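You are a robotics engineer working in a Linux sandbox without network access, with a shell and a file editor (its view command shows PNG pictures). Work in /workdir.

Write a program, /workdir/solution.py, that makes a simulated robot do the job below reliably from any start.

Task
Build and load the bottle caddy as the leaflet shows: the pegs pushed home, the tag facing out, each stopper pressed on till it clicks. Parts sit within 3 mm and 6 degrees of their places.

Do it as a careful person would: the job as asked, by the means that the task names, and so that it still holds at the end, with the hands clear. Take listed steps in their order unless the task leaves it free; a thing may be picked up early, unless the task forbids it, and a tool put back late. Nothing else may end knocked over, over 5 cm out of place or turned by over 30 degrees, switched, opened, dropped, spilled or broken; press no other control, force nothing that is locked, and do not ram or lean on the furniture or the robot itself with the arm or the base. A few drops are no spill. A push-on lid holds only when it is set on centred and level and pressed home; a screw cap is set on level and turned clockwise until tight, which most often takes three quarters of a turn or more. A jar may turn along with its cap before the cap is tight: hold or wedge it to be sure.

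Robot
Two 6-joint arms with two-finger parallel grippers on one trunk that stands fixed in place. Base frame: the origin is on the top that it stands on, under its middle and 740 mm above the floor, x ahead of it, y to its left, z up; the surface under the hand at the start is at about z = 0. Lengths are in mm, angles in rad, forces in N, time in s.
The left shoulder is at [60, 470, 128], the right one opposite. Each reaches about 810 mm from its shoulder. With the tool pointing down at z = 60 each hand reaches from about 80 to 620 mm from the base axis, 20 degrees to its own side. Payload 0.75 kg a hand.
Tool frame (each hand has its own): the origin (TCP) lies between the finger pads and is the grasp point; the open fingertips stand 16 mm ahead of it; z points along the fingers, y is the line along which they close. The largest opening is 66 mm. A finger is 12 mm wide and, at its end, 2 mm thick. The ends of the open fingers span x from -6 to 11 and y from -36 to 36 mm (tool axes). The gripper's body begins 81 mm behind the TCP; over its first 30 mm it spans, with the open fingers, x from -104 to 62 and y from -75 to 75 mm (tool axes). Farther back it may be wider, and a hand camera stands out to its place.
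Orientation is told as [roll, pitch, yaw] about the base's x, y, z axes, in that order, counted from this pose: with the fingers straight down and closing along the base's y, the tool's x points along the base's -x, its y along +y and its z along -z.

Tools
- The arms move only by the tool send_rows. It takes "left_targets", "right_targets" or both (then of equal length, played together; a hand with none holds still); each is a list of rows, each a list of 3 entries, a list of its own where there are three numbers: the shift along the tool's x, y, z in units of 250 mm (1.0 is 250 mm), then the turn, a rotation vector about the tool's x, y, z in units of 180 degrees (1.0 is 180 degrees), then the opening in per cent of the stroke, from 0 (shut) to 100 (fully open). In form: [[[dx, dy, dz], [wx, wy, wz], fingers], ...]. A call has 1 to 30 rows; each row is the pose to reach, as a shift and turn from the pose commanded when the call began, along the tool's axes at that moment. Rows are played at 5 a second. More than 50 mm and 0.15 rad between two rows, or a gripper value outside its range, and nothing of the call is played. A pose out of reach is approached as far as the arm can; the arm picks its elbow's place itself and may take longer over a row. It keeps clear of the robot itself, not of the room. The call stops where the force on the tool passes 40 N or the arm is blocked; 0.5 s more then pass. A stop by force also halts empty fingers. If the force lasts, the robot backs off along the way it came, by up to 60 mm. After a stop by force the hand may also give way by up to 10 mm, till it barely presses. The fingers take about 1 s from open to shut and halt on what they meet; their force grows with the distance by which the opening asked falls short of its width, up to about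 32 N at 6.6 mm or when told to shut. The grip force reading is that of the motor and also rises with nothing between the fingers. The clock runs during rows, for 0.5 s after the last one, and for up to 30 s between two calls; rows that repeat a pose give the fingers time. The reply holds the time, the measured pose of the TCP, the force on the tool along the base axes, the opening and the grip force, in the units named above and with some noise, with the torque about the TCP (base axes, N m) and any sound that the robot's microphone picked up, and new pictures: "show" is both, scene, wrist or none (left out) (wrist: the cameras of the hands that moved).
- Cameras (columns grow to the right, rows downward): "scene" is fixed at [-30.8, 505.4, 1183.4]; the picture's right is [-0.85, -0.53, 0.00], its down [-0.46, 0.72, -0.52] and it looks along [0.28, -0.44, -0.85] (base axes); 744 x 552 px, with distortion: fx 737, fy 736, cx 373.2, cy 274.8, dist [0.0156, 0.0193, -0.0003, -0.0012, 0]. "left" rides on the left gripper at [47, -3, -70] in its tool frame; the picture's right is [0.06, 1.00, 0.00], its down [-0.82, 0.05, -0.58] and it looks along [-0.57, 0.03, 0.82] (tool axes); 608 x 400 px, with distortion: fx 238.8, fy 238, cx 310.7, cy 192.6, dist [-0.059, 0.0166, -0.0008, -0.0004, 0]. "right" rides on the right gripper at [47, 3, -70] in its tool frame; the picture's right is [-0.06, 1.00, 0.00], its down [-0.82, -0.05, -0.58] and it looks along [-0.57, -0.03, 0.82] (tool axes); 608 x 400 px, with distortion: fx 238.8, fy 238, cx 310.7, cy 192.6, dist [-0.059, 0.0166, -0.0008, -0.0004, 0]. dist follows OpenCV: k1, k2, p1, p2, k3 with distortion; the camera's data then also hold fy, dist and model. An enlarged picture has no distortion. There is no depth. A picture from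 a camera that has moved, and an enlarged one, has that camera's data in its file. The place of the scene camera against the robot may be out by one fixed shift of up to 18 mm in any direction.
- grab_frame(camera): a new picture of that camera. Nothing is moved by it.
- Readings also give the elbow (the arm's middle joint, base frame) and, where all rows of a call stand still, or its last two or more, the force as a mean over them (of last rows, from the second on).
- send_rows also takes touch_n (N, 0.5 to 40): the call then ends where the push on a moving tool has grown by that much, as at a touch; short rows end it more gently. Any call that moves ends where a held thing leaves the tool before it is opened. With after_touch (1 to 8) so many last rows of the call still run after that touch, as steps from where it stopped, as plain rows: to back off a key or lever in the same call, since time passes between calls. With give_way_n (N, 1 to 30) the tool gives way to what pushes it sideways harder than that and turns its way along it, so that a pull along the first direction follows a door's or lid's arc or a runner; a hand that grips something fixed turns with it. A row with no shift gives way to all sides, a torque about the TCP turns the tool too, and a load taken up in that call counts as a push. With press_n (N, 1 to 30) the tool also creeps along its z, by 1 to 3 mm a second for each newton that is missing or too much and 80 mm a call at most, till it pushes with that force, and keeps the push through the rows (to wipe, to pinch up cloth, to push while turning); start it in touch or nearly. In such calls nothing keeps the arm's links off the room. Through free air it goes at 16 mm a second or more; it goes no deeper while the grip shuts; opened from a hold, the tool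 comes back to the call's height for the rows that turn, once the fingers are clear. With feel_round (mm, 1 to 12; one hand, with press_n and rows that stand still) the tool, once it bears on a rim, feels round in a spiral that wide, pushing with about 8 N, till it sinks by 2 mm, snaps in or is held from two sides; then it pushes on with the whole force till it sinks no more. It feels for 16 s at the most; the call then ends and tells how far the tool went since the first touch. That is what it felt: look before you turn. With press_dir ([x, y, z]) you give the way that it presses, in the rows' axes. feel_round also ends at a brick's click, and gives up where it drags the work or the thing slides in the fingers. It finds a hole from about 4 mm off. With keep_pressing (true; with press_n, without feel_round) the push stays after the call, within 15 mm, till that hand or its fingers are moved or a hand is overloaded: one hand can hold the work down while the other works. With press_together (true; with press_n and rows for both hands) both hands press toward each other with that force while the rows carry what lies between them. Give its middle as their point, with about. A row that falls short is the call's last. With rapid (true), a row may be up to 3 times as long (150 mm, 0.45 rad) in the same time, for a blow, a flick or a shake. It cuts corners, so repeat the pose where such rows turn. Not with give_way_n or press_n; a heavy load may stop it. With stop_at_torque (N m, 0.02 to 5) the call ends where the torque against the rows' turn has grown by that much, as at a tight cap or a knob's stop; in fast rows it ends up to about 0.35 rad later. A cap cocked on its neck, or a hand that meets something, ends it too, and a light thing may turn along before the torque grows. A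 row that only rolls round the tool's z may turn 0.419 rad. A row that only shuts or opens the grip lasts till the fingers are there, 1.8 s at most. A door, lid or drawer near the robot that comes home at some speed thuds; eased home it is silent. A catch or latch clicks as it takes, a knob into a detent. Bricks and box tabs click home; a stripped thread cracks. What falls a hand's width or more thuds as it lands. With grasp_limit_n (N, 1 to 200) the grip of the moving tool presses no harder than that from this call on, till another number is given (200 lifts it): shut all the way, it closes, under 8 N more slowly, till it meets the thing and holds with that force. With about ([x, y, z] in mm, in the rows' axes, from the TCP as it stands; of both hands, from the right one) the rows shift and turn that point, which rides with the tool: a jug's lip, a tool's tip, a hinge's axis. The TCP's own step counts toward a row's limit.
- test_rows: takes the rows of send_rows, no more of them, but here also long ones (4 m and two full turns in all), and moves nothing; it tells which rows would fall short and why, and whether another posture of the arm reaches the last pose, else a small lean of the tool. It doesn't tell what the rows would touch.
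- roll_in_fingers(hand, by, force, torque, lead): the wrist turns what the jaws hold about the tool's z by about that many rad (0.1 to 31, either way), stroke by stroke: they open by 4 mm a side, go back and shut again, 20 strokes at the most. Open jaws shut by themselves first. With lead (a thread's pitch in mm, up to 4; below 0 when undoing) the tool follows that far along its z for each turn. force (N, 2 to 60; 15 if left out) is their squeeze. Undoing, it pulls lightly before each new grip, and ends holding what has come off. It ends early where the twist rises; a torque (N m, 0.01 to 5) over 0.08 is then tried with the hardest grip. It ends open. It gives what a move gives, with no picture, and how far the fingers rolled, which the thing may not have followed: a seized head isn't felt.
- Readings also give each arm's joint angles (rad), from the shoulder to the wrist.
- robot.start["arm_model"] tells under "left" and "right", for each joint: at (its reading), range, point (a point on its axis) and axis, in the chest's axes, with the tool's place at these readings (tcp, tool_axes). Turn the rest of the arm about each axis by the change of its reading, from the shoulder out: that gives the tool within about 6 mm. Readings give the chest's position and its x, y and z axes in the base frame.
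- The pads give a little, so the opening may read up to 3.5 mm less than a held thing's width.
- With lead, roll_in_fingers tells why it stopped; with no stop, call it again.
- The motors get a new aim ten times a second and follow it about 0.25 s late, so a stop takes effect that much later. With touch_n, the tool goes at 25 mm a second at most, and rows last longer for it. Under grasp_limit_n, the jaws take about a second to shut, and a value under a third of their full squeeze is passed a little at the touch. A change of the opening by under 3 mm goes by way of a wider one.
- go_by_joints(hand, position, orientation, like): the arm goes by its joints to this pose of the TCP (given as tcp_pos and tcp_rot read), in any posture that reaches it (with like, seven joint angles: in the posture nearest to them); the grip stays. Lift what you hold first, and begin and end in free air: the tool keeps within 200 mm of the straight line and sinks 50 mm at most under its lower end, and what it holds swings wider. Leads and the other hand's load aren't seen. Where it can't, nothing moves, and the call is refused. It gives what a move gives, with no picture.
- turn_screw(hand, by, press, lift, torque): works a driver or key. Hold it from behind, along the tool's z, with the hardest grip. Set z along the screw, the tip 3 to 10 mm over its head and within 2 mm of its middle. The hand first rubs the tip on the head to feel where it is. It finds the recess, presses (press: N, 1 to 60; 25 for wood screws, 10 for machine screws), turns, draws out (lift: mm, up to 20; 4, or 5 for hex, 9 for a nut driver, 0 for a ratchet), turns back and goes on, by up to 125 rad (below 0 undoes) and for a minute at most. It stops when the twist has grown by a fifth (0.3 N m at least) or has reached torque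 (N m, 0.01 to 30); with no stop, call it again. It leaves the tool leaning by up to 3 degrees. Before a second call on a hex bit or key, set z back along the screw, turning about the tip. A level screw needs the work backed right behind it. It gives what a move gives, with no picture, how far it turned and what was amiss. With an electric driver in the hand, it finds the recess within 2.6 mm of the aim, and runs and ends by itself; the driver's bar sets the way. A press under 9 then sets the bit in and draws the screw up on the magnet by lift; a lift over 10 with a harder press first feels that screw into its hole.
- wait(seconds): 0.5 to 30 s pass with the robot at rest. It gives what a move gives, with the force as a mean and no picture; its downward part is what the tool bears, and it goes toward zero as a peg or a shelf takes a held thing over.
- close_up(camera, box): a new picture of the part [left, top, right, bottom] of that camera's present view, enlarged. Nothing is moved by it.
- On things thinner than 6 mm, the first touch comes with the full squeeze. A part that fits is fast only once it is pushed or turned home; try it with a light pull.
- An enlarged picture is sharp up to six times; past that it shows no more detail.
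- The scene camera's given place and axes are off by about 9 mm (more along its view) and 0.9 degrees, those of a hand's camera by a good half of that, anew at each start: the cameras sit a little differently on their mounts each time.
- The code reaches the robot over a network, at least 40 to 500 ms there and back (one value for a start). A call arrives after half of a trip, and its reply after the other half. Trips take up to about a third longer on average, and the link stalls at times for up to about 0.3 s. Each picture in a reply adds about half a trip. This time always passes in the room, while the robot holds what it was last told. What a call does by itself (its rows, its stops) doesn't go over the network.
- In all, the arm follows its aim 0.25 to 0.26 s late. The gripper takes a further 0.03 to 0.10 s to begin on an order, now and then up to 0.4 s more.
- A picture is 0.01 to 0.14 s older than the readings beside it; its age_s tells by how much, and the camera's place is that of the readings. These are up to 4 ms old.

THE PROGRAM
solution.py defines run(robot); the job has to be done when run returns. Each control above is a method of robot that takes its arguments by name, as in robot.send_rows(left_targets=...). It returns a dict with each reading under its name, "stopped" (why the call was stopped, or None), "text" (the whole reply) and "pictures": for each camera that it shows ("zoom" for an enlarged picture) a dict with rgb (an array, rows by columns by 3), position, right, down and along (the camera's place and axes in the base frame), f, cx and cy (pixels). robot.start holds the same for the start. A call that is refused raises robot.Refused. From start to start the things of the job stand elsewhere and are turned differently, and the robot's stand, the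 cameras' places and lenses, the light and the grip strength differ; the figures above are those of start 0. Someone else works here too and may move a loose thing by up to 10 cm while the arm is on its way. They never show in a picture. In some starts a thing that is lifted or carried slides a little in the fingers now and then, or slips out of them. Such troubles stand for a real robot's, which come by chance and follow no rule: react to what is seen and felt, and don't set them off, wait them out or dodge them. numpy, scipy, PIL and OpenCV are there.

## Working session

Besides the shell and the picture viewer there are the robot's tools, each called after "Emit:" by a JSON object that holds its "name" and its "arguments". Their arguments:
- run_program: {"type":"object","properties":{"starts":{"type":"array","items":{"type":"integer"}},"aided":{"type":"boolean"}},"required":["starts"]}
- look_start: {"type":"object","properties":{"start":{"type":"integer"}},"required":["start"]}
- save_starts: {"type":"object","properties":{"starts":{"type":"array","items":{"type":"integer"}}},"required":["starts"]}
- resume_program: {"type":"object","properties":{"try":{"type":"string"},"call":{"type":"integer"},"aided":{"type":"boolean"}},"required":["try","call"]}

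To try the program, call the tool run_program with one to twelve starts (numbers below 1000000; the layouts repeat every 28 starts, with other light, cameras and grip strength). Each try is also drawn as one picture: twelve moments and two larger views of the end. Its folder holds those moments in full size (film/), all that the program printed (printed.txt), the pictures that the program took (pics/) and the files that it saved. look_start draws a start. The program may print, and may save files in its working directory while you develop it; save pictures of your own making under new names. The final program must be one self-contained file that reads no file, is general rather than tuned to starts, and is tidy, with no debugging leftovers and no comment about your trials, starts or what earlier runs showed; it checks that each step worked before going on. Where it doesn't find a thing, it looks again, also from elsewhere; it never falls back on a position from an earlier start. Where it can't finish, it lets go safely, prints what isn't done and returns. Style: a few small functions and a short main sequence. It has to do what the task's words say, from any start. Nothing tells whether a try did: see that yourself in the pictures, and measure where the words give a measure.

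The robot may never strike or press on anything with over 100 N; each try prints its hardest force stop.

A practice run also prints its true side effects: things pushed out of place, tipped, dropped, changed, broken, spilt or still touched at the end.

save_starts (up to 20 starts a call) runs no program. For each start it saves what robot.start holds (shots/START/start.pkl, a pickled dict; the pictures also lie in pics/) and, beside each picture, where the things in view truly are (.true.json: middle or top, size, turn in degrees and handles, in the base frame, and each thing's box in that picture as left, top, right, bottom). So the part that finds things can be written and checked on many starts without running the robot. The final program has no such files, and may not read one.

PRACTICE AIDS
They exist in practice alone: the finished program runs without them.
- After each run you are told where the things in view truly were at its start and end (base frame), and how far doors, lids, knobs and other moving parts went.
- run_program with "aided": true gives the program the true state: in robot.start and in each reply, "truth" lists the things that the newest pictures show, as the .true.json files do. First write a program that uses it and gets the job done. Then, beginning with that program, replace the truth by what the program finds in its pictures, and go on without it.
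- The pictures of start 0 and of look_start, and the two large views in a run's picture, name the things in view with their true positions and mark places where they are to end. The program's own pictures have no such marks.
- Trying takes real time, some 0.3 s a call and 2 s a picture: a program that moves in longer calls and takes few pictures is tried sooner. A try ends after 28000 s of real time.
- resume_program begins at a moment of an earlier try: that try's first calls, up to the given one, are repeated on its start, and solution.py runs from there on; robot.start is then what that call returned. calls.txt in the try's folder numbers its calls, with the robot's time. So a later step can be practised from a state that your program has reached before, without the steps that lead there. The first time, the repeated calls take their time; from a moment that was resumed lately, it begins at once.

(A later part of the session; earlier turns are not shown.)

```bash
cd /workdir && cat src/f_arm.py src/g_look.py
```

```text
# ---------------------------------------------------------------- an arm and its camera

FINGER_OUTLINE = np.array([(17.9, 23.9, -33.7), (8.1, 1.5, 16), (8.1, -0.1, 15.9), (-2, -0.1, 16), (-20.1, 4.95, -34)])
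FINGER_HULLS = [[(8.5, -0.5, 16.5), (8.5, 2, 16.5), (-2.5, -0.5, 16.5), (-27, 5, -50), (-27, 30, -50),
                 (22, 4, -45), (21, 30, -45)],
                [(x, y, z) for x, z in ((24, -40), (30, -44), (33, -52), (30, -68), (-27, -50), (-20, -70))
                 for y in (4, 31)]]
SLACK = np.array([3.5, 12, 4, 2.5, 2.5, 2.5]) / 1000
PAD = shift(3, 0, 11)
DROOP = np.array([0, -12, -3, 0, 0, 0]) / 1000


def finger_points(points, width, side):
    return np.add(points, (0, width / 2, 0)) * (1, side, 1)


class Linkage(Frame):
    """The tool as seen from the shoulder; its errors are those of the joints' readings."""

    def __init__(self, parent):
        super().__init__(np.eye(4), parent)
        self.joints, self.offsets = np.zeros(6), np.zeros(6)

    def effects(self):
        return adjoint(self.parent.pose) @ joint_effects(self.joints + self.offsets, np.zeros(3))

    def correct(self, error):
        self.offsets = self.offsets + error
        self.local = chain(self.joints + self.offsets)[6]

    def spread(self, doubt, axes=None):
        return np.diag(doubt) * DEG


class Arm(Frame):
    """One arm; its pose is that of the tool."""

    def __init__(self, robot, side, world):
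        self.robot, self.side, self.world, self.partner = robot, side, world, None
        self.shoulder = shift(60, 470 if side == "left" else -470, 128)
        self.base = world.loosen(Frame(self.shoulder), (1, 1, 1.5, 0.25, 0.25, 0))
        super().__init__(np.eye(4), world.loosen(Linkage(self.base), (1, 0.5, 0.4, 2.2, 1.8, 2.2)))
        self.note(robot.start)
        self.aim, self.sense, self.sag = self.joints, np.zeros(6), np.zeros(6)
        self.opening, self.touching, self.heard = STROKE, False, []
        self.lens = View(robot.start["pictures"][side])
        self.mount = inverse(self.read) @ self.lens.told
        self.camera = world.loosen(Frame(self.mount, self), (5, 4, 7, 0.5, 0.5, 0.5), self.pose @ self.mount)

    @property
    def joints(self):
        return self.parent.joints

    @property
    def load(self):
        return next((thing for thing in self.world.things if thing.parent is self), None)

    def note(self, reply):
        read = shift(*reply[self.side + "_tcp_pos"])
        read[:3, :3] = Rotation.from_euler("xyz", reply[self.side + "_tcp_rot"]).as_matrix() @ DOWN[:3, :3]
        self.reply, self.width = reply, reply[self.side + "_gripper_width"]
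        self.note_pose(read)

    def note_pose(self, read):
        """Take a new reading; what was learnt of the arm's error at the old posture fades."""
        joints = posture(inverse(self.shoulder) @ read)
        keep = np.exp(-norm(joints - self.joints))
        self.read, self.parent.joints = read, joints
        self.parent.correct(0)
        self.local = from_twist(keep * to_twist(self.local))
        self.world.loosen(self, np.repeat([0.6, 0.22], 3) * np.sqrt(1 - keep ** 2), keep=keep)

    def call(self, control, **arguments):
        reply = control(**arguments)
        self.note(reply)
        self.partner.note(reply)
        self.heard += re.findall("snap|pop", str(reply.get("heard")))
        return reply

    def view(self, picture):
        view = View(picture, self.camera)
        self.note_pose(view.told @ inverse(self.mount))
        view.pose = self.camera.pose
        for hull, side in itertools.product(FINGER_HULLS, (1, -1)):
            corners = view.project(apply(self.pose, finger_points(hull, self.width, side)))
            cv2.fillConvexPoly(view.free, cv2.convexHull(np.clip(corners, -3e4, 3e4).astype(np.int32)), 0)
        self.partner.mask(view)
        return view

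    def mask(self, view):
        """Mark what this arm hides in another camera's view."""
        centres, radii = self.balls(self.joints)
        for pixel, local, radius in zip(view.project(centres), apply(inverse(view.pose), centres), radii):
            if local[2] > radius and abs(pixel).max() < 1e4:
                size = (1.15 * radius + 3) * view.f * norm(local) / local[2] ** 2
                cv2.circle(view.free, tuple(pixel.astype(int).tolist()), int(size), 0, -1)

    def zoom(self, points, margin):
        """An enlarged view of the points with so many mm around them."""
        local = apply(inverse(self.camera.pose), points)
        flat = local[:, :2] / np.maximum(local[:, 2:], 20)
        pixels = self.lens.centre + self.lens.f * flat / (1 + 0.045 * (flat ** 2).sum(1, keepdims=True))
        size = np.array(self.lens.free.shape[::-1])
        low, high = np.clip([pixels.min(0), pixels.max(0)], 0, size)
        half = size / 2 * np.clip(((high - low + 2 * margin * self.lens.f / local[:, 2].mean()) / size).max(), 0.17, 1)
        middle = np.clip((low + high) / 2, half, size - half)
        box = np.round(np.r_[middle - half, middle + half]).astype(int).tolist()
        return self.view(self.robot.close_up(camera=self.side, box=box)["pictures"]["zoom"])

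    def finger_edges(self, view, fingers, others):
        line = np.concatenate([np.linspace(a, b, int(norm(b - a)) + 2, endpoint=False)
                               for a, b in zip(FINGER_OUTLINE, FINGER_OUTLINE[1:])])
        parts = []
        for side in (1, -1):
            points = apply(fingers.pose, finger_points(line, self.width, side))
            pixels = view.project(points)
            parts.append((points[:-1], pixels[:-1], unit(np.diff(pixels, axis=0)) @ [[0, side], [-side, 0]]))
        points, pixels, normals = (np.concatenate(column) for column in zip(*parts))
        keep = view.shows(pixels)
        return points[keep], pixels[keep], normals[keep], np.tile([0.4, 0, 0], (keep.sum(), 1))

    def find_fingers(self, pictures):
        """Learn how the camera sits on the hand from the dark outline that all these pictures share."""
        grey = np.percentile([picture["rgb"].max(2) for picture in pictures], 60, axis=0)
        view = self.view({**pictures[-1], "rgb": np.dstack([grey] * 3)})
        fingers = Thing("fingers", None, np.eye(4), self)
        view.free[3:-3, 3:-3] = 1
        match = self.world.match(view, fingers, edges=self.finger_edges)
        if match.share > 0.6:
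            self.world.learn(view, fingers, match)
        return match.share

    def postures(self, tools):
        return posture(inverse(self.base.pose) @ tools @ inverse(self.local)) - self.parent.offsets

    def balls(self, joints, opening=None, load=None):
        """Centres and radii of the balls that cover the arm and its load, a (shape, grip) pair."""
        frames = [self.base.pose @ frame for frame in chain(joints + self.parent.offsets)]
        links = [(frames[6], hand_balls(self.width if opening is None else opening)),
                 (frames[2], np.array([(0, 0, z, 38.0) for z in range(0, 280, 45)])),
                 (frames[1], np.array([(-z / 6, 0, z, 42.0) for z in range(170, 290, 55)]))]
        if load is not None:
            links.append((frames[6] @ load[1], shape_balls(load[0])))
        centres = [ball[:, :3] @ np.swapaxes(frame[..., :3, :3], -1, -2) + frame[..., None, :3, 3]
                   for frame, ball in links]
        return np.concatenate(centres, -2), np.concatenate([ball[:, 3] for _, ball in links])

    def room(self, joints, opening=None, load=None, ignore=(), partner=True):
        """For each posture, the least gap between the arm and the things."""
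        centres, radii = self.balls(joints, opening, load)
        gap = np.min([gaps(thing, centres) for thing in self.world.things
                      if thing.parent is not self and thing not in ignore], axis=0)
        if partner:
            theirs, sizes = self.partner.balls(self.partner.joints)
            gap = np.minimum(gap, (norm(centres[..., None, :] - theirs[16::2], axis=-1) - sizes[16::2]).min(-1) - 25)
        return (gap - radii).min(-1)

    def route(self, goal):
        """A path of postures to the goal that keeps clear of everything."""
        load = self.load and (self.load.shape, self.load.local)
        start_room, goal_room = self.room(np.array([self.joints, goal]), load=load)
        chance, best = np.random.default_rng(0), (-np.inf, None)
        for attempt in range(150):
            stops = [self.joints, goal]
            if attempt:
                vias = [self.raised(end, chance, min(attempt / 30, 1.5)) for end in stops]
                stops[1:1] = vias if attempt % 3 else [np.mean(vias, axis=0)]
            path = np.concatenate([np.linspace(a, b, int(norm((b - a) * [28, 28, 22, 14, 14, 8])) + 2)
                                   for a, b in zip(stops, stops[1:])])
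            count = np.arange(len(path))
            wanted = np.minimum(32, np.minimum(start_room + 2 * count, goal_room + 2 * count[::-1]) - 3)
            spare = (self.room(path, load=load) - wanted).min()
            best = max(best, (spare, stops), key=lambda option: option[0])
            if spare >= 0:
                break
        if best[0] < -14:
            raise Trouble(f"the {self.side} arm finds no free way")
        return best[1][1:]

    @staticmethod
    def raised(joints, chance, boldness):
        tool = chain(joints)[6]
        lifted = shift(z=max(0, chance.uniform(70, 250 + 60 * boldness) - tool[2, 3])) @ tool
        for inward in np.arange(0, 0.7, 0.05):
            via = posture(shift(*-inward * tool[:2, 3]) @ lifted)
            if joint_room(via) > 0 and abs(via[5] - joints[5]) < 2:
                break
        return np.clip(via + boldness * chance.normal(size=6) * 0.2, LOWEST, HIGHEST)

    def anchor(self, lift=0.0):
        """Make the robot's commanded pose equal to the aim that is kept here."""
        self.aim, self.sense = posture(inverse(self.shoulder) @ shift(z=lift) @ self.read), np.zeros(6)
        self.call(self.robot.go_by_joints, hand=self.side, position=(self.read[:3, 3] + lift * UP).tolist(),
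                  orientation=Rotation.from_matrix((self.read @ DOWN)[:3, :3]).as_euler("xyz").tolist(),
                  like=list(self.reply[self.side + "_joint angles"]))

    def play(self, stops, pace=1.0, rest=0, **options):
        """Send the aim through the postures; returns the reply."""
        path, before = [], self.joints
        for a, b in zip([self.aim] + list(stops), stops):
            poses = chain(np.linspace(a, b, 9))[6]
            steps = np.array([to_twist(inverse(p) @ q) for p, q in zip(poses, poses[1:])])
            size = 8 * max(norm(steps[:, :3], axis=1).max() / 48, norm(steps[:, 3:], axis=1).max() / 0.145)
            path += list(np.linspace(a, b, int(size / pace) + 2)[1:])
        path += path[-1:] * rest
        while path:
            origin, rows = inverse(chain(self.aim)[6]), []
            while path and len(rows) < 30 and (not rows or norm(rows[-1][1]) < 0.9):
                self.sense = np.clip(self.sense + (path[0] - self.aim) / SLACK, -1, 1)
                self.aim = path.pop(0)
                twist = to_twist(origin @ chain(self.aim)[6])
                rows.append([(twist[:3] / 250).tolist(), (twist[3:] / np.pi).tolist(), 100 * self.opening / STROKE])
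            reply = self.call(self.robot.send_rows, **{self.side + "_targets": rows}, **options)
            if reply["stopped"] or "out of reach" in reply["text"]:
                self.aim, self.sense = self.joints, np.zeros(6)
                return reply
        if not self.touching:
            trust = min(1, 0.4 + 10 * norm(self.joints - before))
            self.sag = self.sag + trust * (self.aim - self.joints - SLACK * self.sense - self.sag)
        return reply

    def travel(self, tool, pace=1.0):
        """Go to a tool pose by a free way, and come to rest."""
        goal = self.postures(tool)
        if joint_room(goal) < -0.15:
            raise Trouble(f"the {self.side} arm can't reach there")
        reply = self.play([stop + DROOP for stop in self.route(goal)], pace, rest=1)
        if abs(self.joints - goal).max() > 0.15:
            raise Trouble(f"the {self.side} arm was held up on its way: {reply['stopped']}")

    def glide(self, tool, speed=80, **options):
        """Go to a tool pose in a straight line, at so many mm a second."""
        twist = to_twist(inverse(self.pose) @ tool)
        count = int(5 * max(norm(twist[:3]), 200 * norm(twist[3:])) / speed) + 1
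        return self.follow([self.pose @ from_twist(twist * (k + 1) / count) for k in range(count)], **options)

    def follow(self, tools, **options):
        """Go through tool poses, five a second, making up for the joints' sag and slack."""
        line = self.postures(np.array([self.pose] + tools))
        if joint_room(line[1:]).min() < min(-0.12, joint_room(line[0])) or abs(np.diff(line, axis=0)).max() > 1:
            raise Trouble(f"the {self.side} arm can't reach there")
        sense, stops = self.sense, []
        for before, joints in zip(line, line[1:]):
            sense = np.clip(sense + (joints - before) / 0.003, -1, 1)
            stops.append(joints + self.sag + SLACK * sense)
        return self.play(stops, **options)

    @contextmanager
    def in_touch(self):
        """Keep the allowance for sag as it is, so that what the hand meets isn't taken for sag."""
        self.touching = True
        try:
            yield
        finally:
            self.touching = False

    def push(self, tool, way, most, step=3.0, done=lambda: False):
        """Press along way, keeping to the line through a tool pose, till done or till so many newtons; then ease."""
        with self.in_touch():
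            for _ in range(20):
                miss = 0.5 * self.miss(tool, PAD[:3, 3])
                miss[:3] += way * (step - miss[:3] @ way)
                effects = joint_effects(self.joints, apply(self.parent.local, PAD[:3, 3]))
                reply = self.play([self.aim + np.linalg.solve(effects, miss)], rest=2)
                force = np.array(reply.get(self.side + "_mean force", reply[self.side + "_wrist_force"]))
                if done() or reply["stopped"] or -force @ way > most or self.miss(tool, PAD[:3, 3])[:3] @ way < -7:
                    break
            self.play([self.postures(shift(*way) @ self.pose) + self.sag])

    def miss(self, tool, point):
        """The shift of a point, given in the tool's axes, and the turn that are left to reach a tool pose."""
        return np.r_[apply(tool, point) - apply(self.pose, point), to_twist(tool @ inverse(self.pose))[3:]]

    def settle(self, tool, allowed, axes=None, point=(0, 0, 0), tries=6):
        """Nudge the arm till the point is within so many mm and degrees along the axes; the shoulder is spared."""
        axes = (tool if axes is None else axes)[:3, :3]
        scale = np.kron(np.eye(2), axes.T) / (allowed * np.repeat([1, DEG], 3))[:, None]
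        for attempt in range(tries + 1):
            miss = scale @ self.miss(tool, point)
            if abs(miss).max() < 1 or attempt == tries:
                return abs(miss).max()
            effects = scale @ joint_effects(self.joints + self.parent.offsets, apply(self.parent.local, point))
            step = np.linalg.solve(effects.T @ effects + np.diag([15, 120, 20, 40, 40, 15]) ** 2, effects.T @ miss)
            sense = np.clip(self.sense + step / 0.002, -1, 1)
            self.play([self.aim + 0.8 * step + SLACK * (sense - self.sense)])

    def open(self, width, **options):
        self.opening = float(np.clip(width, 0, STROKE))
        return self.play([self.aim], **options)


# ---------------------------------------------------------------- choosing where to look from and how to grip

SIGHT_LINE = shift(47, 0, -70) @ turn(y=-10 * DEG)
HOVER = 70.0
CHANCE = np.random.default_rng(0)


def aiming(eye, spot, roll):
    """The tool pose that shows a spot in the part of the picture which the fingers leave free."""
    along = unit(np.subtract(spot, eye))
    lean = turn(*unit(np.cross(-UP, along)) * np.arccos(-along[2]))
    return shift(*eye) @ lean @ turn(z=roll) @ DOWN @ inverse(SIGHT_LINE)


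def park(arm):
    home = arm.shoulder @ shift(230, 0, 200) @ DOWN
    if norm((home - arm.pose)[:3, 3]) > 50:
        arm.travel(home)


def strain(arm, tools, opening=None, ignore=(), partner=False, least=2.0):
    """How awkward each tool pose is; without end if it is out of reach or too near to something."""
    joints = arm.postures(tools)
    spare = joint_room(joints)
    cost = np.full(spare.shape, np.inf)
    if (spare > 0).any():
        room = arm.room(joints[spare > 0], opening, ignore=ignore, partner=partner) - least
        cost[spare > 0] = np.where(room > 0, np.exp(-abs(room) / 6) + np.exp(-spare[spare > 0] / 0.2), np.inf)
    return cost


def view_from_aside(arm, points, wanted=None, distance=300):
    """Bring the camera to where it sees the points freely, if possible along one of the wanted directions."""
    spot = np.mean(points, axis=0)
    ways = unit(CHANCE.normal(size=(900, 3)))
    ways = ways[ways[:, 2] > 0.25]
    eyes = spot + ways * distance * CHANCE.uniform(0.85, 1.3, (len(ways), 1))
    rolls = np.arctan2(-ways[:, 1], -ways[:, 0]) + CHANCE.normal(size=len(ways)) * ways[:, 2] ** 4 * 2
    tools = np.array([aiming(eye, spot, roll) for eye, roll in zip(eyes, rolls)])
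    cost = strain(arm, tools, partner=True, least=25) + 0.15 * norm(arm.postures(tools) - arm.joints, axis=1)
    if wanted is not None:
        cost += 6 * (1 - (ways @ np.transpose(wanted)).max(1))
    centres, radii = arm.partner.balls(arm.partner.joints)
    best = np.argsort(cost)[:30]
    for k in best:
        rays = points - eyes[k]
        nearest = eyes[k] + np.clip((centres - eyes[k]) @ rays.T / (rays ** 2).sum(1), 0, 1)[..., None] * rays
        hidden = (norm(nearest - centres[:, None], axis=2) < radii[:, None] + 3).any(0)
        for thing in arm.world.things:
            if gaps(thing, points).min() > 3:
                hidden |= thing.shape.cast(apply(inverse(thing.pose), eyes[k]), rays @ thing.pose[:3, :3])[0] < 1
        cost[k] += 8 * hidden.mean()
    if not np.isfinite(cost.min()):
        raise Trouble(f"the {arm.side} camera can't get a view")
    arm.travel(tools[best[np.argmin(cost[best])]])
    if arm.opening < STROKE and not arm.load:
        arm.open(STROKE)


def survey(arm):
    """Pictures of the arm's half of the table from high above."""
    side, pictures = np.sign(arm.shoulder[1, 3]), []
    for eye, spot, roll in (((300, 470, 410), (300, 500), -90), ((320, 330, 410), (320, 320), -90),
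                            ((280, 230, 420), (280, 150), -90), ((280, 130, 410), (290, 0), -90),
                            ((170, 150, 410), (140, 150), 0), ((200, 260, 430), (320, 170), 0),
                            ((290, 130, 420), (500, 190), 10)):
        tool = aiming(np.multiply(eye, (1, side, 1)), (spot[0], side * spot[1], 0), side * roll * DEG)
        pictures.append(arm.play([arm.postures(tool)], rest=2, show="wrist")["pictures"][arm.side])
    park(arm)
    return pictures
```

```bash
cd /workdir && cat src/j_handle.py src/k_fit.py
```

```text
# ---------------------------------------------------------------- taking, watching, pressing and letting go

SLID = np.array([1.5, 0.5, 1.5, 1, 2, 0.7])
LYING = turn(y=np.pi / 2)
ROUND = range(0, 360, 30)


def grips_at(spots, leans, yaws=(0,), frame=np.eye(4)):
    """Costs and tool poses that bring the pads to these (x, z) spots, at leans and yaws in degrees."""
    grips = [((min(abs(lean), 180 - lean) / 35) ** 2,
              frame @ turn(z=yaw * DEG) @ shift(x, 0, z) @ turn(y=lean * DEG) @ turn(z=flip))
             for (x, z), lean, yaw, flip in itertools.product(spots, leans, yaws, (0, np.pi))]
    return np.array([cost for cost, _ in grips]), np.array([grip for _, grip in grips]) @ DOWN @ inverse(PAD)


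def look_at(arm, thing):
    """Measure a thing that stands on the table; one that is gone is looked for."""
    if not arm.world.observe(arm.zoom(thing.corners, 20), thing, 0, NUDGED, SHOVED):
        look_for(arm, thing)
        raise Trouble(f"the {thing.name} was not where it had been")


def take(arm, thing, grip, width, lift):
    """Look at the thing from close by, grip it and lift it."""
    park(arm.partner)
    arm.travel(thing.pose @ grip @ shift(z=-HOVER))
    arm.open(width + 44)
    look_at(arm, thing)
    arm.opening = width + 18
    arm.glide(thing.pose @ grip @ shift(z=-32), 60)
    arm.glide(thing.pose @ grip, 30)
    with arm.in_touch():
        arm.settle(thing.pose @ grip, (1.6, 1.2, 1.6, 1.2, 2, 1.2), tries=3)
        if arm.open(0)["stopped"] or not width - 3 < arm.width < width + 2.5:
            arm.open(width + 18)
            arm.glide(arm.pose @ shift(z=-HOVER), 60)
            raise Trouble(f"the fingers missed the {thing.name}")
    held = inverse(arm.pose) @ thing.pose
    arm.world.place(thing, shift(y=-(held @ grip)[1, 3]) @ held, (1.2, 0.8, 1.2, 1, 1, 1), arm, arm.pose @ PAD)
    if lift:
        arm.glide(shift(z=lift) @ arm.pose, 40)


def watch(holder, base, points):
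    """Measure the held thing against the one that it goes into, with both hands' cameras."""
    world, thing = holder.world, holder.load
    if holder.width < 1:
        raise Trouble(f"the {thing.name} has slipped out")
    view = holder.partner.zoom(points, 25)
    if not (world.observe(view, base, NUDGED, SHOVED)
            and world.observe(view, thing, SLID, 5 * SLID, axes=holder.pose @ PAD)):
        raise Trouble(f"the {thing.name} isn't seen at the {base.name}")


def let_go(arm, parent=None, back=40):
    """Open the fingers and draw them back; the thing then belongs to the parent."""
    thing = arm.load
    local = thing.pose if parent is None else inverse(parent.pose) @ thing.pose
    with arm.in_touch():
        arm.open(arm.width + 10, rest=2)
    arm.world.place(thing, local, (1.5, 1.5, 1.5, 1, 1, 2), parent)
    arm.glide(arm.pose @ shift(z=-back), 50)


def fingertips_to(arms, thing, spot, way):
    """Bring one arm's shut fingertips before a spot of the thing, to press along way; both are in its frame."""
    costs, grips = grips_at([(0, 0)], range(0, 61, 15), ROUND, shift(*spot))
    grips = grips @ shift(z=-6)
    costs = np.where(grips[:, :3, 2] @ way > 0.6, 5 - 5 * grips[:, :3, 2] @ way, np.inf)
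    costs = [costs + sum(strain(arm, thing.pose @ shift(*-out * way) @ grips, 4, partner=len(arms) == 1, least=0)
                         for out in (7, 45)) for arm in arms]
    if not np.isfinite(np.min(costs)):
        raise Trouble(f"no hand reaches the {thing.name} to press on it")
    which, best = np.unravel_index(np.argmin(costs), np.shape(costs))
    arm, grip = arms[which], grips[best]
    if arm.partner in arms:
        park(arm.partner)
    arm.opening = 4
    arm.travel(thing.pose @ shift(*-45 * way) @ grip)
    caddy = thing.parent or thing
    arm.world.observe(arm.zoom(caddy.corners, 20), caddy, 0, NUDGED)
    arm.glide(thing.pose @ shift(*-8 * way) @ grip, 35)
    arm.settle(thing.pose @ shift(*-6 * way) @ grip, (1.5, 1.5, 2, 3, 3, 3), tries=2)
    return arm, thing.pose @ grip


@contextmanager
def held_down(arm, caddy):
    """Meanwhile this arm presses on the handle, so that the caddy doesn't slide."""
    fingertips_to([arm], caddy, (0, 0, 176), -UP)
    try:
        with arm.in_touch():
            arm.play([arm.aim], rest=12, press_n=20, keep_pressing=True, press_dir=(-arm.pose[2, :3]).tolist())
        yield
    finally:
        arm.anchor(lift=45)
        arm.world.loosen(caddy, NUDGED)


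# ---------------------------------------------------------------- fitting each kind of part

def wiggle(rows, period=8):
    """Shares of the way done, each with a growing swing from side to side."""
    share = np.arange(1, rows + 1) / rows
    return zip(share, np.sin(2 * np.pi * share * rows / period) * np.minimum(1, 0.3 + 1.5 * share))


def sides_of(frame, ways):
    return unit(np.array(ways, float)) @ frame.pose[:3, :3].T


def slot_in(arm, board, caddy, seat):
    """Set a board into its grooves, first one lower corner and then the other, and work it down."""
    half, depth = board.shape.bounds[1, 0], 77.8 if board.shape is HANDLE else 51.7
    first = -1 if inverse(board.local)[0, 3] > 0 else 1
    corners, tilt = [(first * half, 0, 0), (-first * half, 0, 0)], 3.8 * DEG

    def tool(sink, lean=0.0, out=0.0, aside=0.0, swing=0.0):
        corner = shift(first * (half + out), aside, depth - sink) @ turn(z=swing / half / 2) @ turn(y=first * lean)
        return caddy.pose @ seat @ corner @ shift(-first * half) @ inverse(board.local)

    def sunk():
        return depth - apply(inverse(caddy.pose @ seat) @ board.pose, corners)[:, 2]

    def start_corner():
        if sunk().max() > -2:
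            with arm.in_touch():
                arm.glide(shift(z=sunk().max() + 6) @ arm.pose, 30)
        arm.glide(tool(-5, tilt, -1.2), 25)
        arm.settle(tool(-3, tilt, -1.2), (1.1, 0.7, 1.5, 1, 1, 0.6), board.pose, apply(board.local, corners[0]))
        return [tool(-2 + 7.5 * share, tilt, -1.2, 2.5 * swing) for share, swing in wiggle(16)]

    def other_corner():
        with arm.in_touch():
            arm.glide(tool(5.5, tilt, 0.5), 15)
            arm.settle(tool(6, tilt, 0.8), (1.1, 0.7, 1.5, 1, 1, 1), board.pose, apply(board.local, corners[1]), 3)
        return [tool(7 + 3 * share, tilt * (1 - 0.6 * share), 1.5, 0, 2.5 * swing) for share, swing in wiggle(16)]

    ways = [(0.6 * i, j, 0.9) for i in (1, -1) for j in (1, -1)]
    view_from_aside(arm.partner, board.corners - 30 * UP, sides_of(board, ways), 280)
    watch(arm, caddy, np.r_[board.corners, caddy.corners])
    for attempt in range(10):
        path = start_corner() if sunk()[0] < 2 or attempt % 4 == 0 else other_corner()
        with arm.in_touch():
            arm.follow(path)
        watch(arm, caddy, np.r_[board.corners, caddy.corners])
        if sunk().min() > 2:
            break
    else:
        raise Trouble(f"the {board.name} doesn't find its grooves")
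    with arm.in_touch():
        for _ in range(14):
            goal = min(sunk().mean() + 11, depth + 1)
            arm.glide(tool(goal), 25)
            if sunk().mean() > depth - 2.5:
                return
            if sunk().mean() < goal - 3.5:
                start = sunk().mean()
                arm.follow([tool(start + 4 * share, 0, 2 * np.sin(5 * np.pi * share), 2.5 * swing)
                            for share, swing in wiggle(24, 6)])
                watch(arm, caddy, np.r_[board.corners, caddy.corners])


def push_peg(arm, peg, caddy, seat):
    """Line the pin up with its hole and push the peg home, while the other hand holds the caddy."""
    def tool(out, aside=0.0, up=0.0):
        return caddy.pose @ seat @ shift(up, aside, -out) @ inverse(peg.local)

    def left_out():
        view = arm.zoom(np.r_[peg.corners, caddy.corners], 10)
        if not (arm.world.observe(view, caddy, NUDGED, SHOVED)
                and arm.world.observe(view, peg, SLID * (0.5, 1, 0.5, 1, 2, 1), 5 * SLID, axes=arm.pose @ PAD)):
            raise Trouble("the peg isn't seen at the caddy")
        return -(inverse(caddy.pose @ seat) @ peg.pose)[2, 3]

    view_from_aside(arm.partner, peg.corners, sides_of(caddy, [(0, 1, 0.5), (0, -1, 0.5)]), 260)
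    view = arm.partner.zoom(np.r_[peg.corners, caddy.corners], 15)
    arm.world.observe(view, caddy, 0, NUDGED)
    arm.world.observe(view, peg, SLID, 5 * SLID, axes=arm.pose @ PAD)
    with held_down(arm.partner, caddy):
        for attempt in range(5):
            left_out()
            arm.glide(tool(31), 30)
            left_out()
            arm.settle(tool(29), (0.7, 0.7, 2, 1.5, 1.5, 4), peg.pose, apply(peg.local, (0, 0, 34)))
            with arm.in_touch():
                arm.follow([tool(27 - 9 * share, attempt * swing, attempt * np.sin(3 * np.pi * share))
                            for share, swing in wiggle(6 + 18 * bool(attempt), 6)])
                if left_out() < 22.5:
                    break
                arm.glide(arm.pose @ peg.local @ shift(z=-12) @ inverse(peg.local), 30)
        else:
            raise Trouble("the peg doesn't find its hole")
        home = peg.pose @ shift(z=left_out()) @ inverse(peg.local)
        with arm.in_touch():
            arm.glide(home, 15)
        arm.push(home, (caddy.pose @ seat)[:3, 2], most=19)
        let_go(arm, caddy)


def slide_tag(arm, tag, caddy, seat):
    """Lay the tag's lower edge against the wall above its holder, and slide it down."""
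    def tool(high, inward=0.0, aside=0.0):
        return caddy.pose @ seat @ shift(aside, inward, high) @ turn(x=1.5 * DEG) @ inverse(tag.local)

    def place():
        watch(arm, caddy, np.r_[tag.corners, caddy.corners])
        view = arm.zoom(np.r_[tag.corners, caddy.corners], 10)
        arm.world.observe(view, caddy)
        arm.world.observe(view, tag)
        return (inverse(caddy.pose @ seat) @ tag.pose)[:3, 3]

    ways = [(0.6 * i, j, 0.8) for i in (1, -1) for j in (1, -1)]
    view_from_aside(arm.partner, tag.corners - 40 * UP, sides_of(tag, ways), 260)
    for attempt in range(5):
        place()
        arm.glide(tool(46, -5), 30)
        arm.glide(tool(35, -3), 25)
        arm.settle(tool(33, -2.5), (0.6, 1.5, 2, 1, 1, 1), tag.pose, tag.local[:3, 3])
        with arm.in_touch():
            arm.glide(tool(32, 1.5), 10)
            arm.follow([tool(30 - 8 * share, 1.5, (1.5 + 0.7 * attempt) * swing) for share, swing in wiggle(16)])
            _, inward, high = place()
            if high < 25.5 and inward > -3:
                arm.glide(shift(z=6 - high) @ arm.pose, 20)
                return
            arm.glide(shift(z=15) @ arm.pose, 30)
    raise Trouble("the tag doesn't find its holder")


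def lower_bottle(arm, bottle, caddy, seat):
    """Lower the bottle into the middle of its compartment."""
    def tool(high):
        return caddy.pose @ seat @ shift(z=high) @ inverse(bottle.local)

    ways = [(0.5 * i, np.sign(seat[1, 3]), 0.8) for i in (1, 0, -1)]
    view_from_aside(arm.partner, apply(caddy.pose @ seat, np.outer((90, 130, 170, 220), UP)), sides_of(caddy, ways), 330)
    for high, speed in ((88, 40), (8, 25)):
        watch(arm, caddy, np.r_[bottle.corners, caddy.corners])
        arm.glide(tool(high), speed)
        if arm.settle(tool(high - 2), (1, 1, 2, 1, 1, 5), caddy.pose, bottle.local[:3, 3], 4) > 4:
            raise Trouble("the bottle doesn't go in")
    with arm.in_touch():
        arm.glide(tool(-1.5), 15)


def press_stopper(arm, stopper, caddy, seat):
    """Set the stopper on its bottle's mouth and press till it clicks."""
    bottle = bottle_under(arm.world, caddy.pose @ seat)
    neck = apply(bottle.pose, np.outer((130, 175, 195, 225), UP))

    def tool(high):
        return stopper_seat(arm.world, caddy.pose @ seat) @ shift(z=high) @ inverse(stopper.local)

    view_from_aside(arm.partner, neck, None, 250)
    for high in (45, 17):
        view = arm.zoom(np.r_[bottle.corners, caddy.corners], 10)
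        arm.world.observe(view, caddy)
        arm.world.observe(view, bottle, (1, 1, 0, 0, 0, 0))
        view = arm.partner.zoom(neck, 40)
        if not (arm.world.observe(view, bottle, 0, NUDGED)
                and arm.world.observe(view, stopper, SLID, 5 * SLID, axes=arm.pose @ PAD)):
            raise Trouble("the stopper isn't seen at the bottle")
        arm.glide(tool(high), 30)
    arm.settle(tool(14), (0.9, 0.9, 2, 1.2, 1.2, 5), caddy.pose, stopper.local[:3, 3])
    with arm.in_touch():
        arm.glide(tool(4), 15)
    arm.push(tool(0), -UP, most=31, done=lambda: clicked(arm))


def clicked(arm):
    return arm.heard[-1:] == ["snap"]


def bottle_under(world, seat):
    return min(world.all(*BOTTLES.values()), key=lambda bottle: norm((bottle.pose - seat)[:2, 3]))


def stopper_seat(world, seat):
    """The seat, moved onto the mouth of the bottle that stands there."""
    return shift(*(apply(bottle_under(world, seat).pose, 178 * UP) - seat[:3, 3])[:2]) @ seat
```

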